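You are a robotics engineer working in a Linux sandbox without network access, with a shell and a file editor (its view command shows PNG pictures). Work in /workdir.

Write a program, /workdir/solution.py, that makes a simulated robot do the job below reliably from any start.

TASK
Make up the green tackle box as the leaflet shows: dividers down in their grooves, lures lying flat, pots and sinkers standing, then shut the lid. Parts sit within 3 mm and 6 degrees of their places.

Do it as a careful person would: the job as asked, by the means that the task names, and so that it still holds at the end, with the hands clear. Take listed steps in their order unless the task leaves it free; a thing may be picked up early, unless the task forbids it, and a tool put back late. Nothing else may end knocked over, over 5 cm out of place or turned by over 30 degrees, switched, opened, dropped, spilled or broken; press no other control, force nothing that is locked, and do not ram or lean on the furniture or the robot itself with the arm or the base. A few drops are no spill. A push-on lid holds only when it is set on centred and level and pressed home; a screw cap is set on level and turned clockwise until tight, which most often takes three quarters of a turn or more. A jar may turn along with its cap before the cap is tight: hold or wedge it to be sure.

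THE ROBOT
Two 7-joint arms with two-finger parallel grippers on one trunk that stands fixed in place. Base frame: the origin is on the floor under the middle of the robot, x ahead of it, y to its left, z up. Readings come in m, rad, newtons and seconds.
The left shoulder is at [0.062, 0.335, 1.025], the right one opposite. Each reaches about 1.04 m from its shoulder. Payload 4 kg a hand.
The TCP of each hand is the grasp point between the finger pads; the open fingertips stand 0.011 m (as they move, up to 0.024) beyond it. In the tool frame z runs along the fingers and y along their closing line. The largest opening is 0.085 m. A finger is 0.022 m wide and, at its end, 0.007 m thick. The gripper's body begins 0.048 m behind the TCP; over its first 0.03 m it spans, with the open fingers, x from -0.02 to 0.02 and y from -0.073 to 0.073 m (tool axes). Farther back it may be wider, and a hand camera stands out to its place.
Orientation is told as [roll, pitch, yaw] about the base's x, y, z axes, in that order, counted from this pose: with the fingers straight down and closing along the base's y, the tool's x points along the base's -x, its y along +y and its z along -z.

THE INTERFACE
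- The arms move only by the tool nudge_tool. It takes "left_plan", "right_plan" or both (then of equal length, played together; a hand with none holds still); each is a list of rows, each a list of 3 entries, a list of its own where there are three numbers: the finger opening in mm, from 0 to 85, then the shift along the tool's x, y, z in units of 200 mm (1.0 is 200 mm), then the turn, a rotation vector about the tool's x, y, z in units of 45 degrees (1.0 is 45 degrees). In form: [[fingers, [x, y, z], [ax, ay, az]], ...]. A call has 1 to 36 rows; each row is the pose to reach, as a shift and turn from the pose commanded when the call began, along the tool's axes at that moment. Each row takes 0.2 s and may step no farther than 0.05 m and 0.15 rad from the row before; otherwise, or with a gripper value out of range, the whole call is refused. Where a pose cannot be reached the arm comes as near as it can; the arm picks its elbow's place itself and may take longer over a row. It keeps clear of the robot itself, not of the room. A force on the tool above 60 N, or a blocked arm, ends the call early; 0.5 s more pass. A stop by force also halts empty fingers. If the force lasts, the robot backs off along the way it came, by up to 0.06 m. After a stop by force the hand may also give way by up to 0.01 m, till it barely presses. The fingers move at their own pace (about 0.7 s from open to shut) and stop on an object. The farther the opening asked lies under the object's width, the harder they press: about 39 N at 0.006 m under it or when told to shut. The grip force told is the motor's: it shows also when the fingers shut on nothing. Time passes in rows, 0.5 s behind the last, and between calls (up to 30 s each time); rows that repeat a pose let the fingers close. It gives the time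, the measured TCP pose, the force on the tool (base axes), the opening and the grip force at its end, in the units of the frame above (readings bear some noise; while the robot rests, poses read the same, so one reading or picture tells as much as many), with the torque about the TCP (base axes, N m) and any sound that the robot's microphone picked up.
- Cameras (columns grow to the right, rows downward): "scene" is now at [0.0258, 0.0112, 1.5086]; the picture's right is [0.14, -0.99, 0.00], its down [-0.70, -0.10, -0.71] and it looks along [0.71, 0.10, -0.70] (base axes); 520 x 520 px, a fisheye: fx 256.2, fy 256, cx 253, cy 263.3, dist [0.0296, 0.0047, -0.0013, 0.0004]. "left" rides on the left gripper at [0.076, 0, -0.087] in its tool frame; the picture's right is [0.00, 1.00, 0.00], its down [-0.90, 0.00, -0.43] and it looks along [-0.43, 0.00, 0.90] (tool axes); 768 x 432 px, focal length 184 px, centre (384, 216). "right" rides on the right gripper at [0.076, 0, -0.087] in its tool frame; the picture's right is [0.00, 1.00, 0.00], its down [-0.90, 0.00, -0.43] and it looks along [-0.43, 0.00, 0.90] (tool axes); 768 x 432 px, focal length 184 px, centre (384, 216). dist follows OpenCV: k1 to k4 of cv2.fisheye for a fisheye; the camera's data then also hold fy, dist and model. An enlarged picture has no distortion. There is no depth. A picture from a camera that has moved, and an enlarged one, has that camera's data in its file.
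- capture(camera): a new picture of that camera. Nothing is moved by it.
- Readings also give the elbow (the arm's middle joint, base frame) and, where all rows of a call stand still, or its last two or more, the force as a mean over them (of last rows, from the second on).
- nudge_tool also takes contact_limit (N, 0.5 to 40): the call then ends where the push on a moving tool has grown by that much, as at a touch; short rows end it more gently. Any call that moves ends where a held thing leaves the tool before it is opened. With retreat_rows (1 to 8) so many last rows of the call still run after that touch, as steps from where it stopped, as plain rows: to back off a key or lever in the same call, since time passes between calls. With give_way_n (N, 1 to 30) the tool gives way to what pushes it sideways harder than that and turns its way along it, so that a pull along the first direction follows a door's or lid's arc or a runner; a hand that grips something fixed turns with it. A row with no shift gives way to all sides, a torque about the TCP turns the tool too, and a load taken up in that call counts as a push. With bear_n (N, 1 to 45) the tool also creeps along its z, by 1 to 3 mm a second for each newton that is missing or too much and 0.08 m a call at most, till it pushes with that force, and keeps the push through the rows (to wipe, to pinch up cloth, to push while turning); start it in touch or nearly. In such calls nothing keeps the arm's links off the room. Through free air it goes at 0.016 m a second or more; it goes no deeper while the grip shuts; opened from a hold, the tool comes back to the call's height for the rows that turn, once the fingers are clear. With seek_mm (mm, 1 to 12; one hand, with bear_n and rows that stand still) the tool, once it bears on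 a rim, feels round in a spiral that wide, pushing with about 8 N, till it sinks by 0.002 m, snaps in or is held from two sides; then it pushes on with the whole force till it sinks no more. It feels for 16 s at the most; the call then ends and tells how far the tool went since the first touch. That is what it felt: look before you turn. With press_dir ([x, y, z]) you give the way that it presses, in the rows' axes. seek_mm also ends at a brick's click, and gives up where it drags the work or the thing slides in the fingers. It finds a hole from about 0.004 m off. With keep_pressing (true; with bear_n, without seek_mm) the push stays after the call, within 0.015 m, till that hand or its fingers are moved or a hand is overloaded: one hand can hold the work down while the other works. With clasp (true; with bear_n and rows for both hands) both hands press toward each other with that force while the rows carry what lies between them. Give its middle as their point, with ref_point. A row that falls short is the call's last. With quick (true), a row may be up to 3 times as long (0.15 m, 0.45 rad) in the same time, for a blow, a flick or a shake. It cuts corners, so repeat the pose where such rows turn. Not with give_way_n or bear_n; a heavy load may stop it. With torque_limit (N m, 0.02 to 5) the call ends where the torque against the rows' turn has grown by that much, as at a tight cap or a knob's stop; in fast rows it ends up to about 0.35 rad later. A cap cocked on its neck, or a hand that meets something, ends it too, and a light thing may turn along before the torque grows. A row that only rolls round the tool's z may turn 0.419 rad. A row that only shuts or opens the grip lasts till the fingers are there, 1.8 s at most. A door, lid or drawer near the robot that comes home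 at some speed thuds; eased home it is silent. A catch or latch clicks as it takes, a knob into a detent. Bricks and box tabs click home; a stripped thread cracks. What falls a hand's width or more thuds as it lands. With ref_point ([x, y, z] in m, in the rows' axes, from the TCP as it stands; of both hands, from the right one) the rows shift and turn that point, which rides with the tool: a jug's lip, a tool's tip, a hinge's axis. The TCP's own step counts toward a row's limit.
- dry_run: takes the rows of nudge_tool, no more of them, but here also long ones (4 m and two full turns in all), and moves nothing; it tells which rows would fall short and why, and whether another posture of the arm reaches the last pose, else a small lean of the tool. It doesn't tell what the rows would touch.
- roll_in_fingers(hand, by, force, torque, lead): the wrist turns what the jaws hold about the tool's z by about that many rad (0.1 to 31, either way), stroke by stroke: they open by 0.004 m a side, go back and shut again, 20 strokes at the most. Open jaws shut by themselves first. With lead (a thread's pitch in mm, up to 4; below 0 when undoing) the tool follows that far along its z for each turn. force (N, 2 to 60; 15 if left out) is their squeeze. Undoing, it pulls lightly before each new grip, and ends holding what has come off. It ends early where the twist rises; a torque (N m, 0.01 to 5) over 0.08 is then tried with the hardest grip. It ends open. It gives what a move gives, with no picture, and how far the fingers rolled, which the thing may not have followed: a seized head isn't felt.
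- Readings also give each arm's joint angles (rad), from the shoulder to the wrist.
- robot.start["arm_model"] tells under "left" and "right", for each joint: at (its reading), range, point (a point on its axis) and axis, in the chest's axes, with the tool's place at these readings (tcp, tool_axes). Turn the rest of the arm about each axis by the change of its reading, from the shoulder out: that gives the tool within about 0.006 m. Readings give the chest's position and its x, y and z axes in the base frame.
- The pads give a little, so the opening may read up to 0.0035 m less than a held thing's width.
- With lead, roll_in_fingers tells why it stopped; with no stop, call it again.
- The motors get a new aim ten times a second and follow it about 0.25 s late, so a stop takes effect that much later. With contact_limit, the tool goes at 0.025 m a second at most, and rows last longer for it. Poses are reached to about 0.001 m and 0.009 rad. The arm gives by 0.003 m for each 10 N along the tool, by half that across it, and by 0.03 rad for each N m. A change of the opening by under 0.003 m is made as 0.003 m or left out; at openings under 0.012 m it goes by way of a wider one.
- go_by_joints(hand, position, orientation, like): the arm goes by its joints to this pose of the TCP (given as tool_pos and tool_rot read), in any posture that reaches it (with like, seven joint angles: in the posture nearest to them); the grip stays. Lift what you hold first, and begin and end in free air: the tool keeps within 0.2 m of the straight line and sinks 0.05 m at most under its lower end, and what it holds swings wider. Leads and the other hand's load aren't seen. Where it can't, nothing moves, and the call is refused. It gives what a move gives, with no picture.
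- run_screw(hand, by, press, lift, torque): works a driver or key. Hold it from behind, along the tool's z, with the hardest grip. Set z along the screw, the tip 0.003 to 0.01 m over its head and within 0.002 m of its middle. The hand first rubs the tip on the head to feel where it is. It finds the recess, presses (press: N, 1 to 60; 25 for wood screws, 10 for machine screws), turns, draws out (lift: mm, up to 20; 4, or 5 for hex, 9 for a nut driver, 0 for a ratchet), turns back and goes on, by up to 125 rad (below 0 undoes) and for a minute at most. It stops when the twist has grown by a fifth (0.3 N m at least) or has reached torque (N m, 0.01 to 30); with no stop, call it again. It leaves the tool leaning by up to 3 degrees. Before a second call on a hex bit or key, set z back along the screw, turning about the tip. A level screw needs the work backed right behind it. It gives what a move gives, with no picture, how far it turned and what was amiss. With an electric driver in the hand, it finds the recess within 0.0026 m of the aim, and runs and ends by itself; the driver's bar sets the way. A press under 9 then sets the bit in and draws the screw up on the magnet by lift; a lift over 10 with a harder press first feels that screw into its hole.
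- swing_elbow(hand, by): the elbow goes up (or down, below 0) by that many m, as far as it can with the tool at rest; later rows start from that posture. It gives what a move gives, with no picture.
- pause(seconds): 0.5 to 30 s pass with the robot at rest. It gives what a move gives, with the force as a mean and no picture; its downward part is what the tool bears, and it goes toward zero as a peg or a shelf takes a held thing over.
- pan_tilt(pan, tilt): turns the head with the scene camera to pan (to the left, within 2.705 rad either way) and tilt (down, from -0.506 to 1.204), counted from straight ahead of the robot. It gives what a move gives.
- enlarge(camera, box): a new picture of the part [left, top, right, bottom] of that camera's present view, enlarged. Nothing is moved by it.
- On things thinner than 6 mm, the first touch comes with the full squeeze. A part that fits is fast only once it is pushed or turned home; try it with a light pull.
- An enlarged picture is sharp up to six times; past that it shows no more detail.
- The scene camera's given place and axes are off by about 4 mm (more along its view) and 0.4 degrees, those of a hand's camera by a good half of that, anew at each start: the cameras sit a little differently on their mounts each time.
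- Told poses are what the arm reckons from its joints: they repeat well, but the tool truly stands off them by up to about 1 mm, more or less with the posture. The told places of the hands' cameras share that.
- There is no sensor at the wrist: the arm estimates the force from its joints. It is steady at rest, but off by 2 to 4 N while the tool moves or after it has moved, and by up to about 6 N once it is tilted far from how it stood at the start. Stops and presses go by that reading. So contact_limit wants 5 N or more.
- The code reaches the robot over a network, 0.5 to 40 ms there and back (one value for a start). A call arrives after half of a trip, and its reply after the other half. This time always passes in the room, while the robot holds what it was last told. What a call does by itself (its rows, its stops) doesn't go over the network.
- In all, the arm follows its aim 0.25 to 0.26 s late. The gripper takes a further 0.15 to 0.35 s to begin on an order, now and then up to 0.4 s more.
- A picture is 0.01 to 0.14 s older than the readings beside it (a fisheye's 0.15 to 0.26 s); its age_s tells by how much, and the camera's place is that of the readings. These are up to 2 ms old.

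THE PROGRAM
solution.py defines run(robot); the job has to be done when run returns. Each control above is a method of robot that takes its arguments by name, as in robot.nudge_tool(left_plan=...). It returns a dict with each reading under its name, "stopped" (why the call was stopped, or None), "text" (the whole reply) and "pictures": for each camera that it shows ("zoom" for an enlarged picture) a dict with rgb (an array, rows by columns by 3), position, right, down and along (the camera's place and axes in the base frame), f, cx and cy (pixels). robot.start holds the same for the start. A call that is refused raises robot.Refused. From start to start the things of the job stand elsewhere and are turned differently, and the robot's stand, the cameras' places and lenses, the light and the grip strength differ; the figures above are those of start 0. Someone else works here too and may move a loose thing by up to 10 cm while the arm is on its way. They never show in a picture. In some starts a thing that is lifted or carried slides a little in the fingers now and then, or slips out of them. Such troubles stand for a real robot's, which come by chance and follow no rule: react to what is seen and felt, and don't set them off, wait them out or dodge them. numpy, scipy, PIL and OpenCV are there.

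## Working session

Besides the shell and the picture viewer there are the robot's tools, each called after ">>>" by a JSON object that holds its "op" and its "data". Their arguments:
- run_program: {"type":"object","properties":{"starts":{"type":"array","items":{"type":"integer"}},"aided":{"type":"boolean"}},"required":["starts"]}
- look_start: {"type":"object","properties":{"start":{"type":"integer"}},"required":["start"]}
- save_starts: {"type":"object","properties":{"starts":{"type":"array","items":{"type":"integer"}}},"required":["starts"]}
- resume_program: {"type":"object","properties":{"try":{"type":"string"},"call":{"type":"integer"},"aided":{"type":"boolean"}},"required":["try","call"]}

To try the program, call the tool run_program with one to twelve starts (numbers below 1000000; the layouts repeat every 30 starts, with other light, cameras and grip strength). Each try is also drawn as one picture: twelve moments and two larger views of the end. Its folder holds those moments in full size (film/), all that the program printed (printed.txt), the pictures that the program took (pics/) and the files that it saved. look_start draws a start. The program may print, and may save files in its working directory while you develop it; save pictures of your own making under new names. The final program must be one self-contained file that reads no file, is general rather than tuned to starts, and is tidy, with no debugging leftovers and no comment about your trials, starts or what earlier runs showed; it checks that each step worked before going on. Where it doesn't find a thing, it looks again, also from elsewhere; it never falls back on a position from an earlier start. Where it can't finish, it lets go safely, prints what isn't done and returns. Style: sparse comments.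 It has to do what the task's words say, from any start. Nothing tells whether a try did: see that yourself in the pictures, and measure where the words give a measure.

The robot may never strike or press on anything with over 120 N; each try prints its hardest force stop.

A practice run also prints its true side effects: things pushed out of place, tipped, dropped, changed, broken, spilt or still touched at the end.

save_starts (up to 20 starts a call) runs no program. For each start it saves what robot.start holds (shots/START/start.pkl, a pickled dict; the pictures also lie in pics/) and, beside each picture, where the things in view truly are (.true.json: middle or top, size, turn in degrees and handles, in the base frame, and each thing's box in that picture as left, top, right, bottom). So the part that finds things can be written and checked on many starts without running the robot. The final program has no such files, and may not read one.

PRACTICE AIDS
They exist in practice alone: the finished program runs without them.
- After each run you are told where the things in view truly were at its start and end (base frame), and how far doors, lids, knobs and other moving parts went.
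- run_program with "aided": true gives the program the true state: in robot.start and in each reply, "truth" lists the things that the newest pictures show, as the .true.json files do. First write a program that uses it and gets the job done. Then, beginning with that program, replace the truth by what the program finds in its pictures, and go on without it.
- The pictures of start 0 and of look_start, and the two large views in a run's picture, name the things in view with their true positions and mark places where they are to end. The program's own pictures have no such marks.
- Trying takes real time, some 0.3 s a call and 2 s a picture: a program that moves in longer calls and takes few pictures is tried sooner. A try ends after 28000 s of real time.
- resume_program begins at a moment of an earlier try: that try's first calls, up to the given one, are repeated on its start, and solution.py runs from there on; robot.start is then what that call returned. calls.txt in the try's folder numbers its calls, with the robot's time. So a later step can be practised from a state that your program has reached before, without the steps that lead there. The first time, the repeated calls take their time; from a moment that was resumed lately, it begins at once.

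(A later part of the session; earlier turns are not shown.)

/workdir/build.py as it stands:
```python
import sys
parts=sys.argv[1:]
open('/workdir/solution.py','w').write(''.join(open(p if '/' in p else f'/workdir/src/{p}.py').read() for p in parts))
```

```bash
cd /workdir; cat src/c_see.py src/cc_find.py src/d_rig.py
```

```text
# ---------------------------------------------------------------- pictures

class View:
    """A picture without distortion, and the camera that took it."""

    def __init__(self, picture, camera=None, blockers=()):
        self.rgb, self.blockers = picture["rgb"], np.reshape(blockers, (-1, 16))
        self.f, self.centre = picture["f"], np.array([picture["cx"], picture["cy"]]) - 0.5
        if camera is None:
            camera = pose(picture["position"], np.array([picture[k] for k in ("right", "down", "along")]).T)
        self.camera = camera
        self.log = cv2.GaussianBlur(np.log(self.rgb.astype(np.float32) + 12), (0, 0), 0.8)

    @property
    def eye(self):
        return self.camera[:3, 3]

    def project(self, points):
        local = (points - self.eye) @ self.camera[:3, :3]
        return self.centre + self.f * local[..., :2] / np.maximum(local[..., 2:], 1e-3)

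    def inside(self, pixels, border=2):
        return ((pixels > border) & (pixels < np.array(self.rgb.shape[1::-1]) - 1 - border)).all(-1)

    def sample(self, pixels):
        return cv2.remap(self.log, pixels.astype(np.float32), None, cv2.INTER_LINEAR,
                         borderMode=cv2.BORDER_REPLICATE)


class Map:
    """Pictures laid out flat on a level plane, in logarithmic colours; rows run along x."""

    STEP = 1.25 * MM

    def __init__(self, views, z, low=(0.12, -0.62), high=(1.0, 0.70)):
        self.low, self.z = np.array(low), z
        xs, ys = (np.arange(a, b, self.STEP) for a, b in zip(low, high))
        self.points = grid(xs, ys, [z]).reshape(len(xs), len(ys), 3)
        self.log = np.zeros(self.points.shape, np.float32)
        total = np.zeros(self.points.shape[:2], np.float32)
        for view in views:
            pixels = view.project(self.points)
            edge = np.minimum(pixels, np.array(view.rgb.shape[1::-1]) - 1 - pixels).min(2)
            weight = np.clip(edge / 30, 0, 1) ** 2
            self.log += view.sample(pixels) * weight[..., None]
            total += weight
        self.seen = total > 0.005
        self.log /= np.maximum(total, 1e-6)[..., None]

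    def place(self, index):
        return self.low + np.asarray(index) * self.STEP

    def index(self, place):
        return (np.asarray(place)[..., :2] - self.low) / self.STEP


def outline(T, shape, view, blockers=(), spacing=5.0):
    """Visible points on the outlines of a shape's convex pieces, their outward normals and cues."""
    found = []
    for cloud, cue in shape:
        points = apply(T, cloud)
        pixels = view.project(points)
        ring = cv2.convexHull(pixels.astype(np.float32), returnPoints=False)[:, 0]
        ring = np.append(ring, ring[0])
        sides = np.diff(pixels[ring], axis=0)
        length = np.concatenate([[0], np.cumsum(np.linalg.norm(sides, axis=1))])
        count = int(np.clip(length[-1] / spacing, 16, 120))
        at = np.interp((np.arange(count) + 0.5) / count * length[-1], length, np.arange(len(ring)))
        k, part = np.minimum(at.astype(int), len(sides) - 1), at[:, None] % 1
        found.append(np.hstack([points[ring[k]] * (1 - part) + points[ring[k + 1]] * part,
                                unit(sides[k, ::-1] * [1, -1]), np.tile(cue, (count, 1))]))
    found = np.vstack(found)
    found = found[view.inside(view.project(found[:, :3]))]
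    own = [placed(T, DIVIDER.body)] if shape is DIVIDER.shape else []
    found = found[~hidden(view.eye, found[:, :3], np.vstack([view.blockers, *blockers, *own]))]
    return found[:, :3], found[:, 3:5], found[:, 5:]


def edge_profiles(T, sights, moves, blockers, span):
    """Edge strength across the outline, and how far each move carries each outline point (pixels)."""
    parts = []
    for view, shape in sights:
        points, normals, cues = outline(T, shape, view, blockers)
        pixels = view.project(points)
        steps = moves[:, None, :3] + np.cross(moves[:, None, 3:], points - T[:3, 3])
        J = ((view.project(points + 1e-3 * steps) - pixels) * normals).sum(2).T * 1e3
        parts.append((view, pixels, normals, cues, J))
    J = np.vstack([part[4] for part in parts])
    if len(J) < 8:
        return None, None
    half = int(min(np.linalg.norm(J, axis=1).max() * span * 1.3, 150)) + 6
    across = np.arange(-half - 1, half + 2)
    strengths = []
    for view, pixels, normals, cues, _ in parts:
        if len(pixels):
            colours = view.sample(pixels[:, None] + normals[:, None] * across[:, None])
            drop = colours[:, :-2] - colours[:, 2:]
            strengths.append(np.where(cues.any(1)[:, None], (drop * cues[:, None]).sum(2), np.abs(drop).mean(2)))
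    return np.vstack(strengths), J


def fit(T, sights, moves, blockers=()):
    """Moves T, within about one of each of the moves, until each (view, shape) of sights agrees.

    A move is a shift and a turn about T's origin. Returns the pose and the share of its outline seen.
    """
    moves, random = np.array(moves, float), np.random.default_rng(0)
    total = np.zeros(len(moves))
    for span in (1.0, 0.25, 0, 0, 0):
        strength, J = edge_profiles(T, sights, moves, blockers, span)
        if strength is None:
            return T, 0.0
        half, rows = strength.shape[1] // 2, np.arange(len(J))
        crest = strength >= ndimage.maximum_filter1d(strength, 3)
        score = np.maximum(strength - 0.015, 0) * crest
        score = score / (score + 0.04)
        if span:
            best, radius = np.zeros((1, len(moves))), span
            pace = np.median(np.linalg.norm(J, axis=1))
            while radius == span or radius * pace > 1.5:
                near = ndimage.maximum_filter1d(score, 2 * int(max(1, radius * pace / 7)) + 1)
                tries = best[random.integers(len(best), size=1500)]
                tries += radius * random.uniform(-1, 1, tries.shape)
                lines = best[0] + np.kron(np.eye(len(moves)), np.linspace(-span, span, 61)[:, None])
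                tries = np.vstack([best, tries, lines])
                columns = np.clip(np.rint(tries @ J.T).astype(int) + half, 0, 2 * half)
                value = near[rows, columns].mean(1) - 0.01 * ((total + tries) ** 2).sum(1)
                best, radius = tries[np.argsort(-value)[:12]], radius / 2.5
            step = best[0]
        else:
            at = half - 3 + np.argmax(score[:, half - 3:half + 4] * np.hanning(13)[3:10], axis=1)
            before, here, after = (strength[rows, at + k] for k in (-1, 0, 1))
            miss = at - half + np.clip((after - before) / np.maximum(4 * here - 2 * before - 2 * after, 1e-6), -0.5, 0.5)
            weight = score[rows, at] / (1 + (miss / 1.2) ** 2)
            step = np.linalg.solve((J.T * weight) @ J + 4 * np.eye(len(moves)), (J.T * weight) @ miss - 4 * total)
        total += step
        twist = step @ moves
        T = pose(T[:3, 3] + twist[:3], turn(twist[3:]) @ T[:3, :3])
    return T, float((score[rows, at] / (1 + (miss / 2.5) ** 4)).mean())


def shifts(size, *directions):
    return [np.concatenate([d * size, np.zeros(3)]) for d in directions]


def turns(size, *axes):
    return [np.concatenate([np.zeros(3), a * size]) for a in axes]


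# ---------------------------------------------------------------- finding things

def patches(mask, least, most):
    """Middle, long axis' heading and cells of each patch whose area lies between so many square mm."""
    labels, _ = ndimage.label(mask)
    found = []
    for number, window in enumerate(ndimage.find_objects(labels), 1):
        cells = np.argwhere(labels[window] == number) + [window[0].start, window[1].start]
        if least <= len(cells) * (Map.STEP / MM) ** 2 <= most:
            axis = np.linalg.eigh(np.cov(cells.T))[1][:, 1]
            found.append((cells.mean(0), np.arctan2(axis[1], axis[0]), cells))
    return found


def tidied(mask, close=0, opened=0):
    """The mask with gaps closed, then thin parts removed; sizes in mm."""
    mask = mask.astype(np.uint8)
    for operation, size in ((cv2.MORPH_CLOSE, close), (cv2.MORPH_OPEN, opened)):
        size = 2 * int(size * MM / Map.STEP / 2) + 1
        mask = cv2.morphologyEx(mask, operation, cv2.getStructuringElement(cv2.MORPH_ELLIPSE, (size, size)))
    return mask > 0


class Colours:
    """Lightness, chroma and hue of a picture, told against the table's own grey."""

    def __init__(self, colours, window=25):
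        self.light = colours.mean(2)
        red, yellow = colours[..., 0] - colours[..., 1:].mean(2), 0.866 * (colours[..., 1] - colours[..., 2])
        self.chroma, self.hue = np.hypot(red, yellow), np.arctan2(yellow, red) / DEG
        small = np.clip(128 + 100 * self.light[::2, ::2], 0, 255).astype(np.uint8)
        self.local = self.light - (cv2.resize(cv2.medianBlur(small, window), self.light.shape[::-1]) - 128.0) / 100

    def coloured(self, low, high, least):
        return ((self.hue - low) % 360 < high - low) & (self.chroma > least)

    def evidence(self, kind):
        if kind is SINKER:
            return (self.local < -0.13) & (self.chroma < 0.25)
        if kind is POPPER:
            return (self.local > 0.2) & (self.chroma < 0.14) & (self.light > 0.25) | self.coloured(*RED.hue, 0.3)
        if kind is DIVIDER:
            return self.coloured(*kind.hue, 0.1) & (self.chroma < 0.45) & (self.light > 0.1)
        return self.coloured(*kind.hue, 0.2 if kind.round else 0.3)


class Scan(Map, Colours):
    """A map of the table top, on which what has been found is covered."""

    def __init__(self, views):
        Map.__init__(self, views, TABLE, (0.12, -0.76), (1.0, 0.70))
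        self.views, self.eye, self.free = views, views[0].eye, self.seen.copy()
        middle = self.seen & (np.abs(self.points[..., 0] - 0.52) < 0.13) & (np.abs(self.points[..., 1] + 0.05) < 0.45)
        Colours.__init__(self, self.log - np.median(self.log[middle], axis=0))

    def shadow(self, points, grow=0):
        """The cells that a convex body hides from the camera."""
        drop = np.maximum(self.eye[2] - points[:, 2:], 0.02)
        cells = self.index(self.eye + (points - self.eye) * (self.eye[2] - self.z) / drop)
        ring = cv2.convexHull(np.rint(cells[:, ::-1]).astype(np.int32))
        mask = cv2.fillConvexPoly(np.zeros(self.seen.shape, np.uint8), ring, 1)
        return cv2.polylines(mask, [ring], True, 1, 1 + int(2 * grow * MM / self.STEP)) > 0

    def cover(self, blocks, grow):
        for b in blocks:
            self.free &= ~self.shadow(ends(b), grow)

    def lifted(self, index, height):
        """The place of something that high which shows at this cell."""
        place = self.place(index)
        return place + (self.eye[:2] - place) * height / (self.eye[2] - self.z)

    def best_view(self, place):
        return min(self.views, key=lambda v: np.abs(v.project(place) / v.rgb.shape[1::-1] - 0.5).max())

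    def sights(self, T, shape):
        return [(self.best_view(T[:3, 3]), shape)]

    def table_edges(self):
        """The x of the table's front edge and the y of the wall at its left."""
        light = cv2.GaussianBlur(self.light, (0, 0), 1)
        (i0, j0), (i1, j1) = self.index([[0.47, -0.45], [0.62, 0.42]]).astype(int)
        ahead = np.quantile(light[4:i0, j0:j1] - light[:i0 - 4, j0:j1], 0.3, axis=1)
        beside = np.quantile(light[i0:i1, j1:], 0.3, axis=0)
        front = np.flatnonzero(ahead > 0.45 * ahead.max()).max(initial=0)
        wall = np.append(np.flatnonzero(beside > 0.2), len(beside))[0]
        return self.place((front + 2, j1 + wall))

    def cards(self):
        """Poses of the two leaflets that stand on the table, each at the middle of its foot."""
        light = cv2.GaussianBlur(self.light, (0, 0), 1)
        behind = np.roll(light, -3, 0)
        plain = (self.chroma < 0.14) & (light < 0.25) & (np.abs(self.local) < 0.25)
        foot = np.clip((behind - np.roll(light, 2, 0) - 0.03) / 0.1, 0, 1) * (behind > 0.03)
        foot *= np.roll(ndimage.uniform_filter1d(plain.astype(np.float32), 16, axis=0), 12, 0) ** 2
        foot = np.where(self.seen, ndimage.maximum_filter1d(foot, 3, axis=0) * self.free, 0.3).astype(np.float32)
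        foot[:int(self.index([0.55, 0])[0])] = 0
        width, slopes, scores = int(CARD_SIZE[0] * MM / self.STEP), np.arange(-0.24, 0.24, 0.008), []
        window = np.concatenate([np.full(40, -0.25 / 40), np.full(width, 1 / width), np.full(40, -0.25 / 40)])
        for slope in slopes:
            lean = np.float32([[1, 0, 0], [slope, 1, -slope * foot.shape[1] / 2]])
            level = cv2.warpAffine(foot, lean, foot.shape[::-1], flags=cv2.INTER_LINEAR | cv2.WARP_INVERSE_MAP)
            scores.append(cv2.filter2D(level, -1, window[None], borderType=cv2.BORDER_CONSTANT)[::2, ::4])
        scores, found = np.array(scores), []
        while len(found) < 2 and scores.max() > 0.25:
            k, row, column = np.array(np.unravel_index(scores.argmax(), scores.shape)) * [1, 2, 4]
            scores[:, :, max(0, (column - width) // 4):(column + width) // 4] = 0
            T = flat_pose(*self.place((row + slopes[k] * (column - foot.shape[1] / 2), column)), -np.arctan(slopes[k]))
            found.append(fit(T, [(view, CARD_SHAPE) for view in self.views],
                             shifts(6 * MM, X) + shifts(40 * MM, T[:3, 1]) + turns(1.5 * DEG, Z))[0])
        return found

    def box(self, before):
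        """Pose and lid angle of the box, looked for also where it was before; None for both if it isn't seen."""
        green, guesses, found = self.coloured(100, 150, 0.11) & self.free, [] if before is None else [before], []
        for gaps in (12, 36):
            for _, _, cells in patches(tidied(green, gaps, 30), 15000, 80000):
                middle, sides, angle = cv2.minAreaRect(cells.astype(np.float32))
                guesses += [flat_pose(*self.lifted(middle, 17 * MM), (angle + 90 * quarter) * DEG)
                            for quarter in ((0, 2) if sides[0] > sides[1] else (1, 3))]
        for T in guesses:
            T, quality = fit(T, [(view, BOX_SHAPE) for view in self.views], shifts(22 * MM, X, Y) + turns(9 * DEG, Z))
            opened, seen = find_lid(T, self.views, np.array([3, 95, 107, 119, 131, 143]) * DEG)
            found.append((quality + seen, T, opened))
        quality, T, opened = max(found, key=lambda f: f[0], default=(0, None, None))
        return (T, opened) if quality > 0.6 else (None, None)

    def rack(self):
        """The rack's pose, or None."""
        wood = tidied(self.coloured(5, 65, 0.15) & self.free, 12, 16)
        found = [(None, 0.3)]
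        for middle, heading, cells in patches(wood, 4000, 20000):
            T = flat_pose(*self.lifted(middle, 12 * MM), heading)
            found.append(fit(T, self.sights(T, RACK_SHAPE), shifts(25 * MM, T[:3, 0]) + shifts(12 * MM, T[:3, 1])
                             + turns(8 * DEG, Z)))
        return max(found, key=lambda f: f[1])[0]

    def things(self, kind, count, doubts=()):
        """The likeliest things of a kind; each is then covered, so that it isn't found twice."""
        marked = self.evidence(kind) & self.free
        least, most, opened = {"divider": (600, 2600, 9), "lure": (200, 2600, 5), "pot": (50, 1300, 2.5),
                               "sinker": (50, 900, 5)}[kind.form]
        found = []
        for middle, heading, cells in patches(tidied(marked, 5, opened), least, most) if count else ():
            poses = [] if kind is DIVIDER else [flat_pose(*self.lifted(middle, kind.height * 0.6), heading + a)
                                                 for a in ((0,) if kind.round else (0, np.pi))]
            if kind.fallen is not None:
                poses += [flat_pose(*self.lifted(middle, kind.width / 2 * MM), heading + a * DEG) @ kind.fallen
                          for a in (range(0, 360, 90) if kind.round else (90,))]
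            tried = []
            for T in poses:
                thing = Thing(kind, T)
                thing.T, thing.quality = refit(thing, [self.best_view(thing.place)], 12 * MM, 25 * DEG)
                inside = self.shadow(apply(thing.T, kind.shape[0][0]))
                overlap = (marked & inside).sum() / max((inside & self.free).sum(), 0.4 * inside.sum(), len(cells))
                thing.quality *= min(1, 0.35 + overlap) * (1 if thing.upright or not kind.round else 0.85)
                tried.append(thing)
            found.append(max(tried, key=lambda thing: thing.quality))
        kept = []
        for thing in sorted(found, key=lambda thing: -thing.quality):
            others = [other.place for other in kept] + [other.place for other in doubts if other.kind is kind]
            if len(kept) < count and thing.quality > 0.25 and all(np.linalg.norm(thing.place - p) > 0.02 for p in others):
                kept.append(thing)
                self.free &= ~self.shadow(apply(thing.T, kind.cloud), 5)
        return kept


def refit(thing, views, reach, spin, blockers=(), rise=0):
    """Fits a thing that rests on something level; where that fits badly, from starts all round as well."""
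    kind, T = thing.kind, thing.T
    across = unit(T[:3, 1] * [1, 1, 0] + 1e-6 * Y)
    sights = [(view, kind.shape) for view in views]

    def attempt(T, along):
        moves = shifts(along, np.cross(across, Z)) + shifts(min(reach, 0.01), across) + (shifts(rise, Z) if rise else [])
        return fit(T, sights, moves + ([] if kind.round and thing.upright else turns(spin, Z)), blockers)

    found = [attempt(T, min(reach, 0.01))]
    if reach > 0.015 and found[0][1] < 0.72:
        found += [attempt(shifted(T, way * distance), 7 * MM) for distance, step in ((0.5 * reach, 60), (0.9 * reach, 36))
                  for way in spun(pose(), step)[:, :3, 0]]
    T, quality = max(found, key=lambda f: f[1])
    if kind.form == "lure" and reach > 0.01 and quality < 0.72:
        found += [attempt(start, 0.028) for start in spun(T, 180)]
    return max(found, key=lambda f: f[1])


def share_in_view(thing, views, blockers):
    seen, whole = (sum(len(outline(thing.T, thing.kind.shape, view, b)[0]) for view in views) for b in (blockers, ()))
    return seen / max(whole, 1)


def find_roll(lure, view):
    """How far a lure is rolled about its length, told by its eye; None if the eye doesn't show."""
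    kind, rolls = lure.kind, np.arange(-70, 70, 0.5) * DEG
    eye = lathe([(0.5, 0), (2.05, 0)]) + [0.355 * np.ptp(kind.cloud[:, 0]), 0.7 * MM, 0.41 * kind.height]
    eyes = eye + np.outer(np.arange(-4.5, 4.6, 0.25), X)[:, None] * MM
    pixels = view.project(apply(lure.T, eyes @ turn(-np.outer(rolls, X))[:, None] + kind.middle))
    colours = view.sample(pixels.reshape(-1, len(eye), 2)) @ np.float32([0.6, 0.6, -0.2])
    pupil, ring = colours[:, :36], colours[:, 36:]
    score = (ring.mean(1) - ring.std(1) - pupil.mean(1) - pupil.std(1)).reshape(len(rolls), -1).max(1)
    weight = np.maximum(score - 0.75 * score.max(), 0) * (np.abs(rolls - rolls[score.argmax()]) < 8 * DEG)
    return np.average(rolls, weights=weight) if score.max() > 0.2 else None


def find_lid(box, views, angles):
    """The lid's angle, and the share of its outline seen there."""
    T, quality = max((fit(lid_pose(box, angle), [(view, LID_SHAPE) for view in views],
                          turns(7 * DEG, box[:3, 0]) + shifts(MM, X, Y)) for angle in angles), key=lambda f: f[1])
    local = inverse(box) @ T
    return np.arctan2(local[1, 2], local[1, 1]), quality


# ---------------------------------------------------------------- the robot

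class Trouble(Exception):
    """A step didn't go as planned."""


def finger_lines(opening):
    """Sharp edges of both fingers, in the tool's frame."""
    lines = np.array([[(11, 1.6, -33), (11, 1.6, -6)], [(11, 6.7, -32), (11, 6.7, -14)],
                      [(-11, 0.1, -28), (-11, 0.1, -7)], [(7.5, 9.2, -6.7), (7.5, 11, -6.7)],
                      [(11, 0.6, -3), (11, 6, -3)]]) + [0, opening / 2, tip_depth(opening)]
    return [(line * [1, s, 1] * MM, ANY) for s in (-1, 1) for line in lines]


class Rig:
    """Moves the arms and takes pictures."""

    def __init__(self, robot):
        self.robot, self.now = robot, robot.start
        self.chains = {hand: Chain(robot.start, hand) for hand in HANDS}
        self.asked = {hand: min(85.0, self.width(hand)) for hand in HANDS}
        self.mounts = {hand: inverse(self.tool(hand)) @ View(robot.start["pictures"][hand]).camera for hand in HANDS}
        self.head = None

    def tool(self, hand):
        return pose(self.now[hand + "_tool_pos"],
                    Rotation.from_euler("xyz", self.now[hand + "_tool_rot"]).as_matrix() @ DOWN)

    def joints(self, hand):
        return np.array(self.now[hand + "_joint angles"])

    def width(self, hand):
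        return self.now[hand + "_width"] / MM

    def follow(self, hand, poses, touch=None):
        """One row for each pose; tells whether it ended at a touch of so many newtons."""
        steps = inverse(self.tool(hand)) @ np.array(poses)
        rows = [[float(self.asked[hand]), (step[:3, 3] / 0.2).tolist(),
                 (Rotation.from_matrix(step[:3, :3]).as_rotvec() / (45 * DEG)).tolist()] for step in steps]
        try:
            self.now = self.robot.nudge_tool(**{hand + "_plan": rows}, **({"contact_limit": touch} if touch else {}))
        except self.robot.Refused as refusal:
            raise Trouble(str(refusal))
        stopped = self.now["stopped"]
        if stopped and not (touch and "as was asked" in stopped):
            raise Trouble(stopped)
        return bool(stopped)

    def slide(self, hand, T, stride=0.02, touch=None):
        start = self.tool(hand)
        way, spin = T[:3, 3] - start[:3, 3], Rotation.from_matrix(T[:3, :3] @ start[:3, :3].T).as_rotvec()
        rows = int(min(36, 1 + max(np.linalg.norm(way) / stride, np.linalg.norm(spin) / 0.12)))
        return self.follow(hand, [pose(start[:3, 3] + way * s, turn(spin * s) @ start[:3, :3])
                                  for s in np.arange(1, rows + 1) / rows], touch)

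    def nudge(self, hand, by, stride=0.02, touch=None):
        return self.slide(hand, shifted(self.tool(hand), by), stride, touch)

    def approach(self, hand, T, stride=0.02):
        if self.slide(hand, T, stride, touch=10):
            raise Trouble("something is in the fingers' way")

    def settle(self, hand, T, within=0.3 * MM):
        """Goes to T and works off what friction in the joints leaves over."""
        for _ in range(5):
            miss = apply(self.tool(hand), Z * 0.024) - apply(T, Z * 0.024)
            if np.linalg.norm(miss * [1, 1, 0.5]) < within and apart(self.tool(hand), T)[1] < 0.5 * DEG:
                return
            self.approach(hand, T)
        if apart(self.tool(hand), T)[0] > 2 * MM:
            raise Trouble("the arm falls short")

    def grip(self, hand, opening):
        self.asked[hand] = min(opening, 85)
        self.follow(hand, [self.tool(hand)])
        return self.width(hand)

    def swing(self, hand, q, halvings=3):
        T = self.chains[hand].forward(q)[0][0]
        try:
            self.now = self.robot.go_by_joints(
                hand=hand, position=T[:3, 3].tolist(), like=q.tolist(),
                orientation=Rotation.from_matrix(T[:3, :3] @ DOWN).as_euler("xyz").tolist())
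        except self.robot.Refused as refusal:
            if not halvings:
                raise Trouble(str(refusal))
            for stop in ((self.joints(hand) + q) / 2, q):
                self.swing(hand, stop, halvings - 1)
        if self.now["stopped"]:
            raise Trouble(self.now["stopped"])

    def look(self, hand, points):
        """The hand camera's picture of the part of its view that holds the points."""
        camera = self.tool(hand) @ self.mounts[hand]
        local = apply(inverse(camera), points)
        size = np.array([768, 432])
        pixels = np.clip(size / 2 + 183.5 * local[:, :2] / np.maximum(local[:, 2:], 0.01), 0, size)
        half = size * np.clip((np.ptp(pixels, axis=0) / size).max() / 2, 1 / 12, 0.49)
        middle = np.clip((pixels.min(0) + pixels.max(0)) / 2, half, size - half)
        reply = self.robot.enlarge(camera=hand, box=np.rint([middle - half, middle + half]).astype(int).ravel().tolist())
        return View(reply["pictures"]["zoom"], camera, placed(self.tool(hand), gripper(self.width(hand))))

    def calibrate(self, hand):
        """Finds how the hand's camera sits on its mount, from where it sees the fingers."""
        sights, mount = [], self.mounts[hand]
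        for opening in (85, 20):
            width = self.grip(hand, opening)
            view = self.look(hand, apply(self.tool(hand), corners((-11, 11), (-width / 2 - 22, width / 2 + 22), (-20, 30))))
            view.camera, view.blockers = mount, view.blockers[:0]
            sights.append((view, finger_lines(width)))
        moves = shifts(7 * MM, mount[:3, 0], mount[:3, 1]) + shifts(12 * MM, mount[:3, 2])
        T, _ = fit(pose(), sights, moves)
        T, quality = fit(T, sights, [move / 5 for move in moves] + turns(0.1 * DEG, X, Y) + turns(0.4 * DEG, Z))
        if quality > 0.5:
            self.mounts[hand] = inverse(T) @ mount
        return quality > 0.5

    def overlook(self, place, half):
        """The scene camera's picture of what lies round a place."""
        if self.head is None:
            self.now = self.robot.pan_tilt(pan=0.0, tilt=0.9)
            self.head = self.robot.capture(camera="scene")["pictures"]["scene"]
        head = self.head
        x, y, z = (np.dot(place - head["position"], head[k]) for k in ("right", "down", "along"))
        angle = np.arctan2(np.hypot(x, y), z)
        middle = [head["cx"], head["cy"]] + unit(np.array([x, y])) * head["f"] * angle * (1 + head["dist"][0] * angle ** 2)
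        box = np.clip(np.rint([middle - half, middle + half]), 0, len(head["rgb"]))
        return View(self.robot.enlarge(camera="scene", box=box.astype(int).ravel().tolist())["pictures"]["zoom"])
```

```bash
cd /workdir; cat src/cd_stray.py; cat exp/dev.py exp/slip.py b.sh; for s in 0 1 2 4 14 24; do wc runs/027_start$s/log.txt; done
```

```text
# ---------------------------------------------------------------- finding what has fallen

class Sight:
    """A hand's view at half size, with the depth of everything that is known to be in it."""

    def __init__(self, view, world):
        self.view, self.log, self.marks = view, view.log[::2, ::2], []
        size = self.log.shape[:2]
        pixels = grid(*map(np.arange, size))[:, ::-1].reshape(size + (2,)) * 2
        self.rays = np.dstack([(pixels - view.centre) / view.f, np.ones(size)]) @ view.camera[:3, :3].T
        lid = lid_pose(world.box, world.lid)
        table, box, rack = map(self.render, (world.floors()[:1], placed(world.box, BOX_BODY), world.rack_body()))
        covers = [placed(thing.T, thing.kind.body) for thing in world.things()] + [view.blockers, placed(lid, LID_OPAQUE)]
        cover = ndimage.minimum_filter(self.render(np.vstack(covers + [placed(card, CARD_BODY[0]) for card in world.cards])), 5)
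        self.depth = np.min([table, box, rack, cover], axis=0)
        self.covered = cover <= self.depth
        self.in_box, self.on_rack = box < 9, ndimage.binary_dilation(rack < 9, iterations=2)
        self.veiled = self.render(placed(lid, LID_BODY)) < self.depth
        self.bare = ~(self.covered | self.in_box | self.on_rack | self.veiled)

    def render(self, blocks):
        depth = np.full(self.rays.shape[:2], 9, np.float32)
        for b in blocks:
            pixels = np.clip(self.view.project(ends(b)) / 2, 0, 1000).astype(int)
            window = np.s_[pixels[:, 1].min():pixels[:, 1].max() + 2, pixels[:, 0].min():pixels[:, 0].max() + 2]
            rays = self.rays[window]
            depth[window] = np.minimum(depth[window], depths(self.view.eye, rays.reshape(-1, 3), b[None]).reshape(rays.shape[:2]))
        return depth

    def evidence(self, kind, grey):
        """One mask for each of the kind's patterns."""
        c, wide = Colours(self.log - grey, int(self.view.f / 22) * 2 + 1), int(self.view.f / 130) + 1
        green = c.chroma * np.cos((c.hue - 150) * DEG)
        dull = green < (0.4 * np.median(green[self.in_box]) if self.in_box.any() else 0)
        metal = (ndimage.binary_erosion(self.in_box) & dull
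                 | ~ndimage.binary_dilation(self.in_box, iterations=2 * wide) & (np.abs(c.local) > 0.15)) & (c.chroma < 0.13)
        tan = c.coloured(38, 80, 0.1) & (c.chroma < 0.55)
        if kind is SINKER:
            brass = c.coloured(0, 65, 0.14)
            large = ndimage.binary_dilation(ndimage.binary_erosion(brass, iterations=wide), iterations=2 * wide)
            return [metal, ndimage.binary_dilation(brass & ~large)]
        if kind is DIVIDER:
            return [tan]
        if kind is POPPER:
            return [(c.light > 0.2) & (c.local > 0.08) & (c.chroma < 0.16), ndimage.binary_fill_holes(c.coloured(*RED.hue, 0.25))]
        vivid = ndimage.binary_fill_holes(c.coloured(*kind.hue, np.where(self.veiled, 0.15, 0.3 if kind.round else 0.45)))
        return [vivid] + {RED: [c.coloured(60, 110, 0.1) & (c.local > 0.15)], YELLOW: [metal], BLUE: [tan]}.get(kind, [])

    def mark(self, kind, grey):
        """Maps how much each pixel speaks for a kind, or against it. Glare tells nothing."""
        doubtful = self.covered | self.on_rack & (kind in (CRANK, YELLOW))
        glare = self.log.min(2) > np.log(180)
        for marked in map(ndimage.binary_closing, self.evidence(kind, grey)):
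            inward = ndimage.distance_transform_edt(marked) - ndimage.distance_transform_edt(~marked)
            marks = np.clip(0.2 + inward * 200 / self.view.f, glare - 1.0, np.where(doubtful, 0.1, 1))
            self.marks.append(marks.astype(np.float32))

    def votes(self, points, pattern=0):
        """The marks at points (sets, points, 3), and which of the points nothing known hides."""
        pixels = (self.view.project(points) / 2).astype(np.float32)
        depth = cv2.remap(self.depth, pixels, None, cv2.INTER_NEAREST)
        seen = ((points - self.view.eye) @ self.view.camera[:3, 2] < depth + MM) & (depth > 0)
        return cv2.remap(self.marks[pattern], pixels, None, cv2.INTER_LINEAR), seen


@functools.cache
def skin(kind, count=200):
    """Points spread evenly over a part, their normals, and the area of each in square mm."""
    hull, random = ConvexHull(kind.cloud), np.random.default_rng(0)
    triangles = kind.cloud[hull.simplices]
    areas = np.linalg.norm(np.cross(*(triangles[:, 1:] - triangles[:, :1]).transpose(1, 0, 2)), axis=1)
    chosen = random.choice(len(areas), 30 * count, p=areas / areas.sum())
    points, normals = (random.dirichlet([1, 1, 1], len(chosen))[:, None] @ triangles[chosen])[:, 0], hull.equations[chosen, :3]
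    raised, spread, gaps = points + 3 * MM * normals, [], np.full(len(points), np.inf)
    for _ in range(count):
        spread.append(gaps.argmax())
        gaps = np.minimum(gaps, np.linalg.norm(raised - raised[spread[-1]], axis=1))
    return points[spread], normals[spread], hull.area / MM ** 2 / count


def patterns(kind):
    """The pieces of skin that show each of a part's colours."""
    points, normals, area = skin(kind)
    x, _, z = points.T / MM
    groups = [(x < 20, 1), (x > 22, 1)] if kind is POPPER else [(z > 19, 1), (z < 19, 0.3)] if kind.form == "pot" else [(z > -1, 1)]
    ring = (np.tile(25 * MM * Z, (6, 1)), np.vstack([np.eye(3), -np.eye(3)]), 25)
    return [(points[group], normals[group], area * weight) for group, weight in groups] + [ring] * (kind is SINKER)


def support(kind, poses, sights, fixed):
    """The area by which the pictures speak for each pose, and its share of all that would show.

    A pose that floats or sticks in something counts less. A sinker's sides mirror the box, and don't count.
    """
    total, whole, turned = 0, 1, poses[:, :3, :3].transpose(0, 2, 1)
    for number, (points, normals, area) in enumerate(patterns(kind)):
        points, normals = points @ turned + poses[:, None, :3, 3], normals @ turned
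        for sight in sights:
            marks, seen = sight.votes(points, number)
            toward = unit(sight.view.eye - poses[:, :3, 3])[..., None]
            shown = area * seen * np.maximum(normals @ toward, 0)[..., 0]
            if kind is SINKER and not number:
                shown *= (normals @ (toward + Z[:, None]))[..., 0] > 1.2
            total, whole = total + (marks * shown).sum(1), whole + shown.sum(1)
    gaps = outside(skin(kind)[0][:60] @ turned + poses[:, None, :3, 3], fixed).min(2, initial=0.03) / MM
    total -= whole * (0.03 * np.maximum(-gaps - 0.5, 0).sum(1).clip(0, 25) + 0.04 * np.maximum(gaps.min(1) - 3, 0))
    return total / len(sights), total / whole


def climb(kind, poses, sights, fixed, free, random):
    """The best supported pose near any of the poses; unless it is free, it only moves on the level."""
    for size in (7, 4.5, 3, 2, 1.3, 0.8):
        best = poses[np.argsort(-support(kind, poses, sights, fixed)[0])[:16]]
        poses = best[random.integers(len(best), size=400)] @ pose(kind.middle)
        steps = size * MM * random.normal(size=(400, 6)) * random.uniform(size=(400, 1)) * [1, 1, free, free, free, 1]
        poses[:, :3, :3] = turn(steps[:, 3:] / np.linalg.norm(kind.cloud[0] - kind.middle)) @ poses[:, :3, :3]
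        poses[:, :3, 3] += steps[:, :3]
        poses = np.vstack([best, poses @ pose(-kind.middle)])
    return poses[support(kind, poses, sights, fixed)[0].argmax()]


def clumps(sights, place, reach):
    """Groups of points round a place at which the pictures agree on one of the colours; the largest of each."""
    axes = [np.arange(-reach, reach, 3 * MM)] * 2 + [np.arange(2, 62, 3) * MM]
    points = (grid(*axes) + [*place[:2], TABLE]).reshape(len(axes[0]), -1, 3)
    for pattern, most in zip(range(len(sights[0].marks)), (4, 2)):
        votes = np.array([marks * seen for marks, seen in (sight.votes(points, pattern) for sight in sights)])
        agreed = (votes > 0.5).sum(0) - (votes < -0.5).sum(0) >= 2
        labels = ndimage.label(agreed.reshape([len(axis) for axis in axes]), np.ones((3, 3, 3)))[0].reshape(agreed.shape)
        sizes = np.bincount(labels[agreed], minlength=1)
        yield from (points[labels == label] for label in np.argsort(-sizes)[:most] if sizes[label] >= 4)


def scattered(kind, clump, rest, floor, random):
    """Many poses in a clump: at rest on the floor, or, with no rest given, lying anyhow."""
    spots = clump[random.integers(len(clump), size=1500)] + random.normal(size=(1500, 3)) * 5 * MM
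    poses = np.tile(np.eye(4), (len(spots), 1, 1))
    if rest is None:
        poses[:, :3, :3], poses[:, :3, 3] = Rotation.random(len(spots), random).as_matrix(), spots
        return poses @ pose(-kind.middle)
    poses[:, :3, :3], poses[:, :3, 3] = turn(np.outer(random.uniform(0, 7, len(spots)), Z)), spots * [1, 1, 0] + floor * Z
    return poses @ rest


def polish(kind, T, views, screens):
    """Fits the outline of a thing that lies anyhow, from a pose that is nearly right."""
    axes = T[:3, {"divider": [0, 1, 2], "lure": [1, 2]}.get(kind.form, [0, 1])].T
    swings = [np.concatenate([np.cross(axis, -T[:3, :3] @ kind.middle), axis]) * 6 * DEG for axis in axes]
    return fit(T, [(view, kind.shape) for view in views], shifts(2 * MM, X, Y, Z) + swings, screens)


def readings(kind, clump, sights, world):
    """The ways in which a part may lie in a clump, each with the price of believing it."""
    middle, random = clump.mean(0), np.random.default_rng(0)
    views, screens, floor = [sight.view for sight in sights], [world.screens()], world.floor_under(middle)
    fixed = np.vstack([world.floors(), world.parts()])
    fixed = fixed[outside(middle, fixed) < (0.03 if kind.round else 0.06)]
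    for rest, price in kind.rests + [(None, 0.1 if kind is DIVIDER else 0.17)]:
        free = rest is None
        T = climb(kind, scattered(kind, clump, rest, floor, random), sights, fixed, free, random)
        trials = [T] if support(kind, T[None], sights, fixed)[1] > 0.1 else []
        if trials and kind is not DIVIDER and (kind.form == "lure" or abs(T[2, 2]) < 0.9):
            length, centre = T[:3, 2 if kind.round else 0], pose(apply(T, kind.middle))
            about = pose(rot=turn(np.pi * (unit(Z - length * length[2]) if free else Z)))
            trials.append(climb(kind, (centre @ about @ inverse(centre) @ T)[None], sights, fixed, free, random))
        for T in trials:
            T, quality = polish(kind, T, views, screens) if free else refit(Thing(kind, T), views, 2.5 * MM, 8 * DEG, screens)
            area, share = np.ravel(support(kind, T[None], sights, fixed))
            thing = Thing(kind, levelled(kind, T), quality, True)
            needless = free and kind is not DIVIDER and any(
                abs(thing.place[2] - floor - other.place[2]) < 4.5 * MM and abs(thing.tilt - other.tilt) < 16 * DEG
                for other in (Thing(kind, rest) for rest, _ in kind.rests))
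            if quality > 0.42 and share > 0.12 and area > (35 if kind.round else 110):
                yield thing, area, price + 0.2 * needless - 0.4 * share


def levelled(kind, T):
    """The same outline, with the part's own z as near to upright as its symmetry allows."""
    centre = pose(kind.middle)
    ways = {"lure": [turn(X * a * DEG) for a in range(0, 360, 3)], "divider": [np.eye(3), turn(X * np.pi)]}
    return max([T] + [T @ centre @ pose(rot=R) @ inverse(centre) for R in ways.get(kind.form, [])], key=lambda T: T[2, 2])


def locate(kind, views, place, reach, world):
    """The parts of a kind that may lie near a place, in whatever way they have fallen; the likeliest first."""
    sights, found = [Sight(view, world) for view in views], []
    grey = np.median(np.vstack([sight.log[sight.bare] for sight in sights] + [sights[0].log[0]]), axis=0)
    for sight in sights:
        sight.mark(kind, grey)
    for clump in clumps(sights, place, reach):
        found += readings(kind, clump, sights, world)

    def belief(thing, area, price):
        return thing.quality - price + 0.6 * area / max(a for other, a, _ in found if np.linalg.norm(other.place - thing.place) < 0.03)

    return [thing for thing, _, _ in sorted(found, key=lambda f: -belief(*f))]


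import pickle, inspect, traceback, time
LOG = []
class Spy:
    """dev only: keeps pictures with readings and truth"""
    def __init__(s, robot):
        s.r = robot; s.start = robot.start; s.Refused = robot.Refused; s.last = robot.start; s.tag = ''; s.truth = robot.start.get('truth'); s.n = 0
    def __getattr__(s, name):
        def call(**kw):
            r = getattr(s.r, name)(**kw); s.n += 1
            if r.get('truth'): s.truth = r['truth']
            if name in ('enlarge', 'capture'):
                p = dict(list(r['pictures'].values())[0]); p['rgb'] = cv2.imencode('.png', p['rgb'])[1] if 'look_round' in str([f.function for f in inspect.stack(0)[:4]]) else cv2.imencode('.jpg', p['rgb'],[1,95])[1]
                f = sys._getframe(1); chain = []
                while f and len(chain) < 4: chain.append(f.f_code.co_name); f = f.f_back
                LOG.append(dict(pic=p, cam=kw['camera'], tag=s.tag, by=chain[1:], n=s.n, read={k: v for k, v in s.last.items() if k not in ('pictures', 'text', 'truth', 'arm_model')}, truth=r.get('truth')))
            else:
                s.last = r
                extra = [l for l in r['text'].split('\n') if not l.startswith(('t:', 'left', 'right', 'chest', 'head', 'truth'))]
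                if extra: print('   [%d %.0fs] %s' % (s.n, r['t'], ' | '.join(extra)[:200]))
            return r
        return call
    def save(s): pickle.dump(LOG, open('log.pkl', 'wb'))
    def things(s, name): return [t for t in s.truth if name in t['name']]
import sys

_fit=fit
def fit(T, sights, moves, blockers=()):
    r=_fit(T, sights, moves, blockers)
    if LOG and LOG[-1].get('cam','scene')!='scene' and len(sights)==1:
        LOG[-1].setdefault('fits',[]).append(dict(T0=T,T=r[0],q=r[1],camera=sights[0][0].camera,blockers=[np.float32(b) for b in blockers],shape=[k.name for k in KINDS if k.shape is sights[0][1]] or sights[0][1]))
    return r

_print=print; _out=open('log.txt','w')
def print(*a): _print(*a,file=_out,flush=True)


def report(robot, job):
    robot.capture(camera='scene'); tr=robot.truth
    if not tr: return
    t=robot.things('tackle')[0]
    B=job.world.box.copy(); B[:3,3]=[*t['centre'][:2],TABLE]
    out=[]
    for u in tr:
        p=apply(inverse(B),u['centre'])/MM
        if 'tackle' in u['name']: continue
        e=min([(p[:2]-[groove(n),r*ROW] for k,r,n in LEAFLET if k.name in u['name'])][0],key=np.linalg.norm)
        out.append(f"{u['name'].split()[1][:5]} {e[0]:.0f},{e[1]:.0f},z{p[2]:.0f},t{u['tilt']}"+(f",y{(u['yaw']-t['yaw']+90)%180-90:.0f}" if 'lure' in u['name'] else ''))
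    print('END',' | '.join(out))

def brief(a,job):
    w=job.world
    if isinstance(a,Thing): return f"{a.kind.name}@{np.round(a.place,3)}"+(f" box{np.round(apply(inverse(w.box),a.place)/MM)}" if w.off_box(a.place)<0.03 else '')+('' if a.upright else f' tilt{np.arccos(np.clip(a.T[2,2],-1,1))/DEG:.0f}')
    if isinstance(a,Stance): return f"{a.hand} p{a.price:.1f} w{a.hold.width} o{a.opening} lean{np.arccos(-(a.T@a.hold.tool)[2,2].clip(-1,1))/DEG:.0f}"
    if isinstance(a,np.ndarray) and a.size<4: return str(np.round(a,3))
    if isinstance(a,(int,str)): return str(a)
    return ''
def trace(cls,name,after=None):
    f=getattr(cls,name)
    def g(self,*a,**k):
        spy=self.rig.robot
        if not after: print(f"[{spy.n} {spy.last['t']:.0f}s] {name}",*[brief(x,self) for x in a])
        if name in('take','flatten'): spy.tag=a[0].kind.name
        r=f(self,*a,**k)
        if after: after(self,r,*a)
        return r
    setattr(cls,name,g)
for n in 'survey search inspect take put set_down coax flatten draw_box lower_lid latch make_room clear check withdraw'.split(): trace(Job,n)
def truth_of(job,kind,place):
    c=[t for t in job.rig.robot.truth or [] if kind.name in t['name']]
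    return min(c,key=lambda t:np.linalg.norm(place-t['centre']),default=None)
def a_see(job,r,thing,*a):
    t=truth_of(job,thing.kind,thing.place)
    print(f"      see q{thing.quality:.2f}",*([np.round((thing.place-t['centre'])[:2]/MM,1),f"t{t['tilt']}"] if t else []))
trace(Job,'see',a_see)
trace(Job,'see_roll',lambda job,r,*a:print(f'      roll {r/DEG:.1f}'))
def a_book(job,r,thing):
    w=job.world; s=min([s for s in range(15) if LEAFLET[s][0] is thing.kind],key=lambda s:apart(w.seat(s),thing.T)[0]); D=inverse(w.seat(s))@thing.T
    if w.off_box(thing.place)<0: print('      book',s,np.round(D[:3,3]/MM,1),round(np.arcsin(D[1,0])/DEG,1)*(not thing.kind.round),f'q{thing.quality:.2f}','LOOSE' if thing in w.loose else '')
trace(Job,'book',a_book)
trace(Job,'take_stock',lambda job,r,*a:print('      stock',r,'missing',[k.name for k in job.world.missing().elements()],'lid',job.world.lid and round(job.world.lid/DEG),' '.join(f'{t.kind.name[:3]}{t.quality:.2f}' for t in job.world.loose if t.kind is not DIVIDER)))
_look_round=Job.look_round
def look_round(self,place,region):
    v=_look_round(self,place,region); w=self.world
    LOG.append(dict(round=[(x.camera,x.blockers) for x in v],place=place,truth=self.rig.robot.truth,tag='round',world=dict(front=w.front,wall=w.wall,box=w.box,lid=w.lid,rack=w.rack,cards=w.cards,packed=dict(w.packed),loose=[(t.kind.name,t.T,t.sure) for t in w.loose])))
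    return v
Job.look_round=look_round
_locate=locate
def locate(kind,views,place,reach,world):
    t=time.time(); F=_locate(kind,views,place,reach,world)
    for r in F[:1]:
        u=truth_of(JOBS[-1],kind,r.place)
        print('      locate',kind.name,np.round(apply(inverse(world.box),r.place)/MM),f't{r.tilt/DEG:.0f} q{r.quality:.2f}',*(['err',np.round((r.place-u['centre'])/MM),f"t{u['tilt']}"] if u else []),f'{time.time()-t:.1f}s')
    if not F: print('      locate',kind.name,'-')
    return F
JOBS=[]
_init=Job.__init__
def init(self,robot): _init(self,robot); JOBS.append(self)
Job.__init__=init
_run=run
def run(robot):
    robot=Spy(robot)
    try:
        main(robot); report(robot,JOBS[-1])
    except Exception:
        print(traceback.format_exc())
    robot.save()
main=_run

# dev only: lets go of parts on purpose, to practise the recoveries
import os
RATE=0.22
_put=Job.put; _rnd=None; _dropped=set()
def put(self,stance):
    global _rnd
    w=self.world
    if _rnd is None: _rnd=np.random.default_rng(int(abs(w.box[0,3])*1e7)+SEED)
    key=(self.held.kind.name,len(w.packed))
    if w.off_box(stance.T[:3,3])<0 and key not in _dropped and _rnd.uniform()<RATE and len(_dropped)<3:
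        _dropped.add(key)
        if _rnd.uniform()<0.6:
            self.enter(stance); self.rig.nudge(self.hand,np.r_[_rnd.normal(size=2)*5,-_rnd.uniform(0,25)]*MM); where='box'
        else: where='table'; self.rig.nudge(self.hand,np.r_[_rnd.normal(size=2)*15,20]*MM)
        print('DROP',self.held.kind.name,where); a=self.rig.asked[self.hand]
        self.rig.grip(self.hand,self.rig.width(self.hand)+8); self.rig.grip(self.hand,a)
        raise Trouble('practice drop')
    return _put(self,stance)
Job.put=put
SEED=0
python /workdir/build.py a_base b_arm bb_things c_see cc_find cd_stray d_rig e_plan f_job "$@"
  207  2018 11565 runs/027_start0/log.txt
 1549 15492 80513 runs/027_start1/log.txt
 101  798 4508 runs/027_start2/log.txt
 191 1595 8889 runs/027_start4/log.txt
 1296 12350 68334 runs/027_start14/log.txt
  63  602 3798 runs/027_start24/log.txt
```

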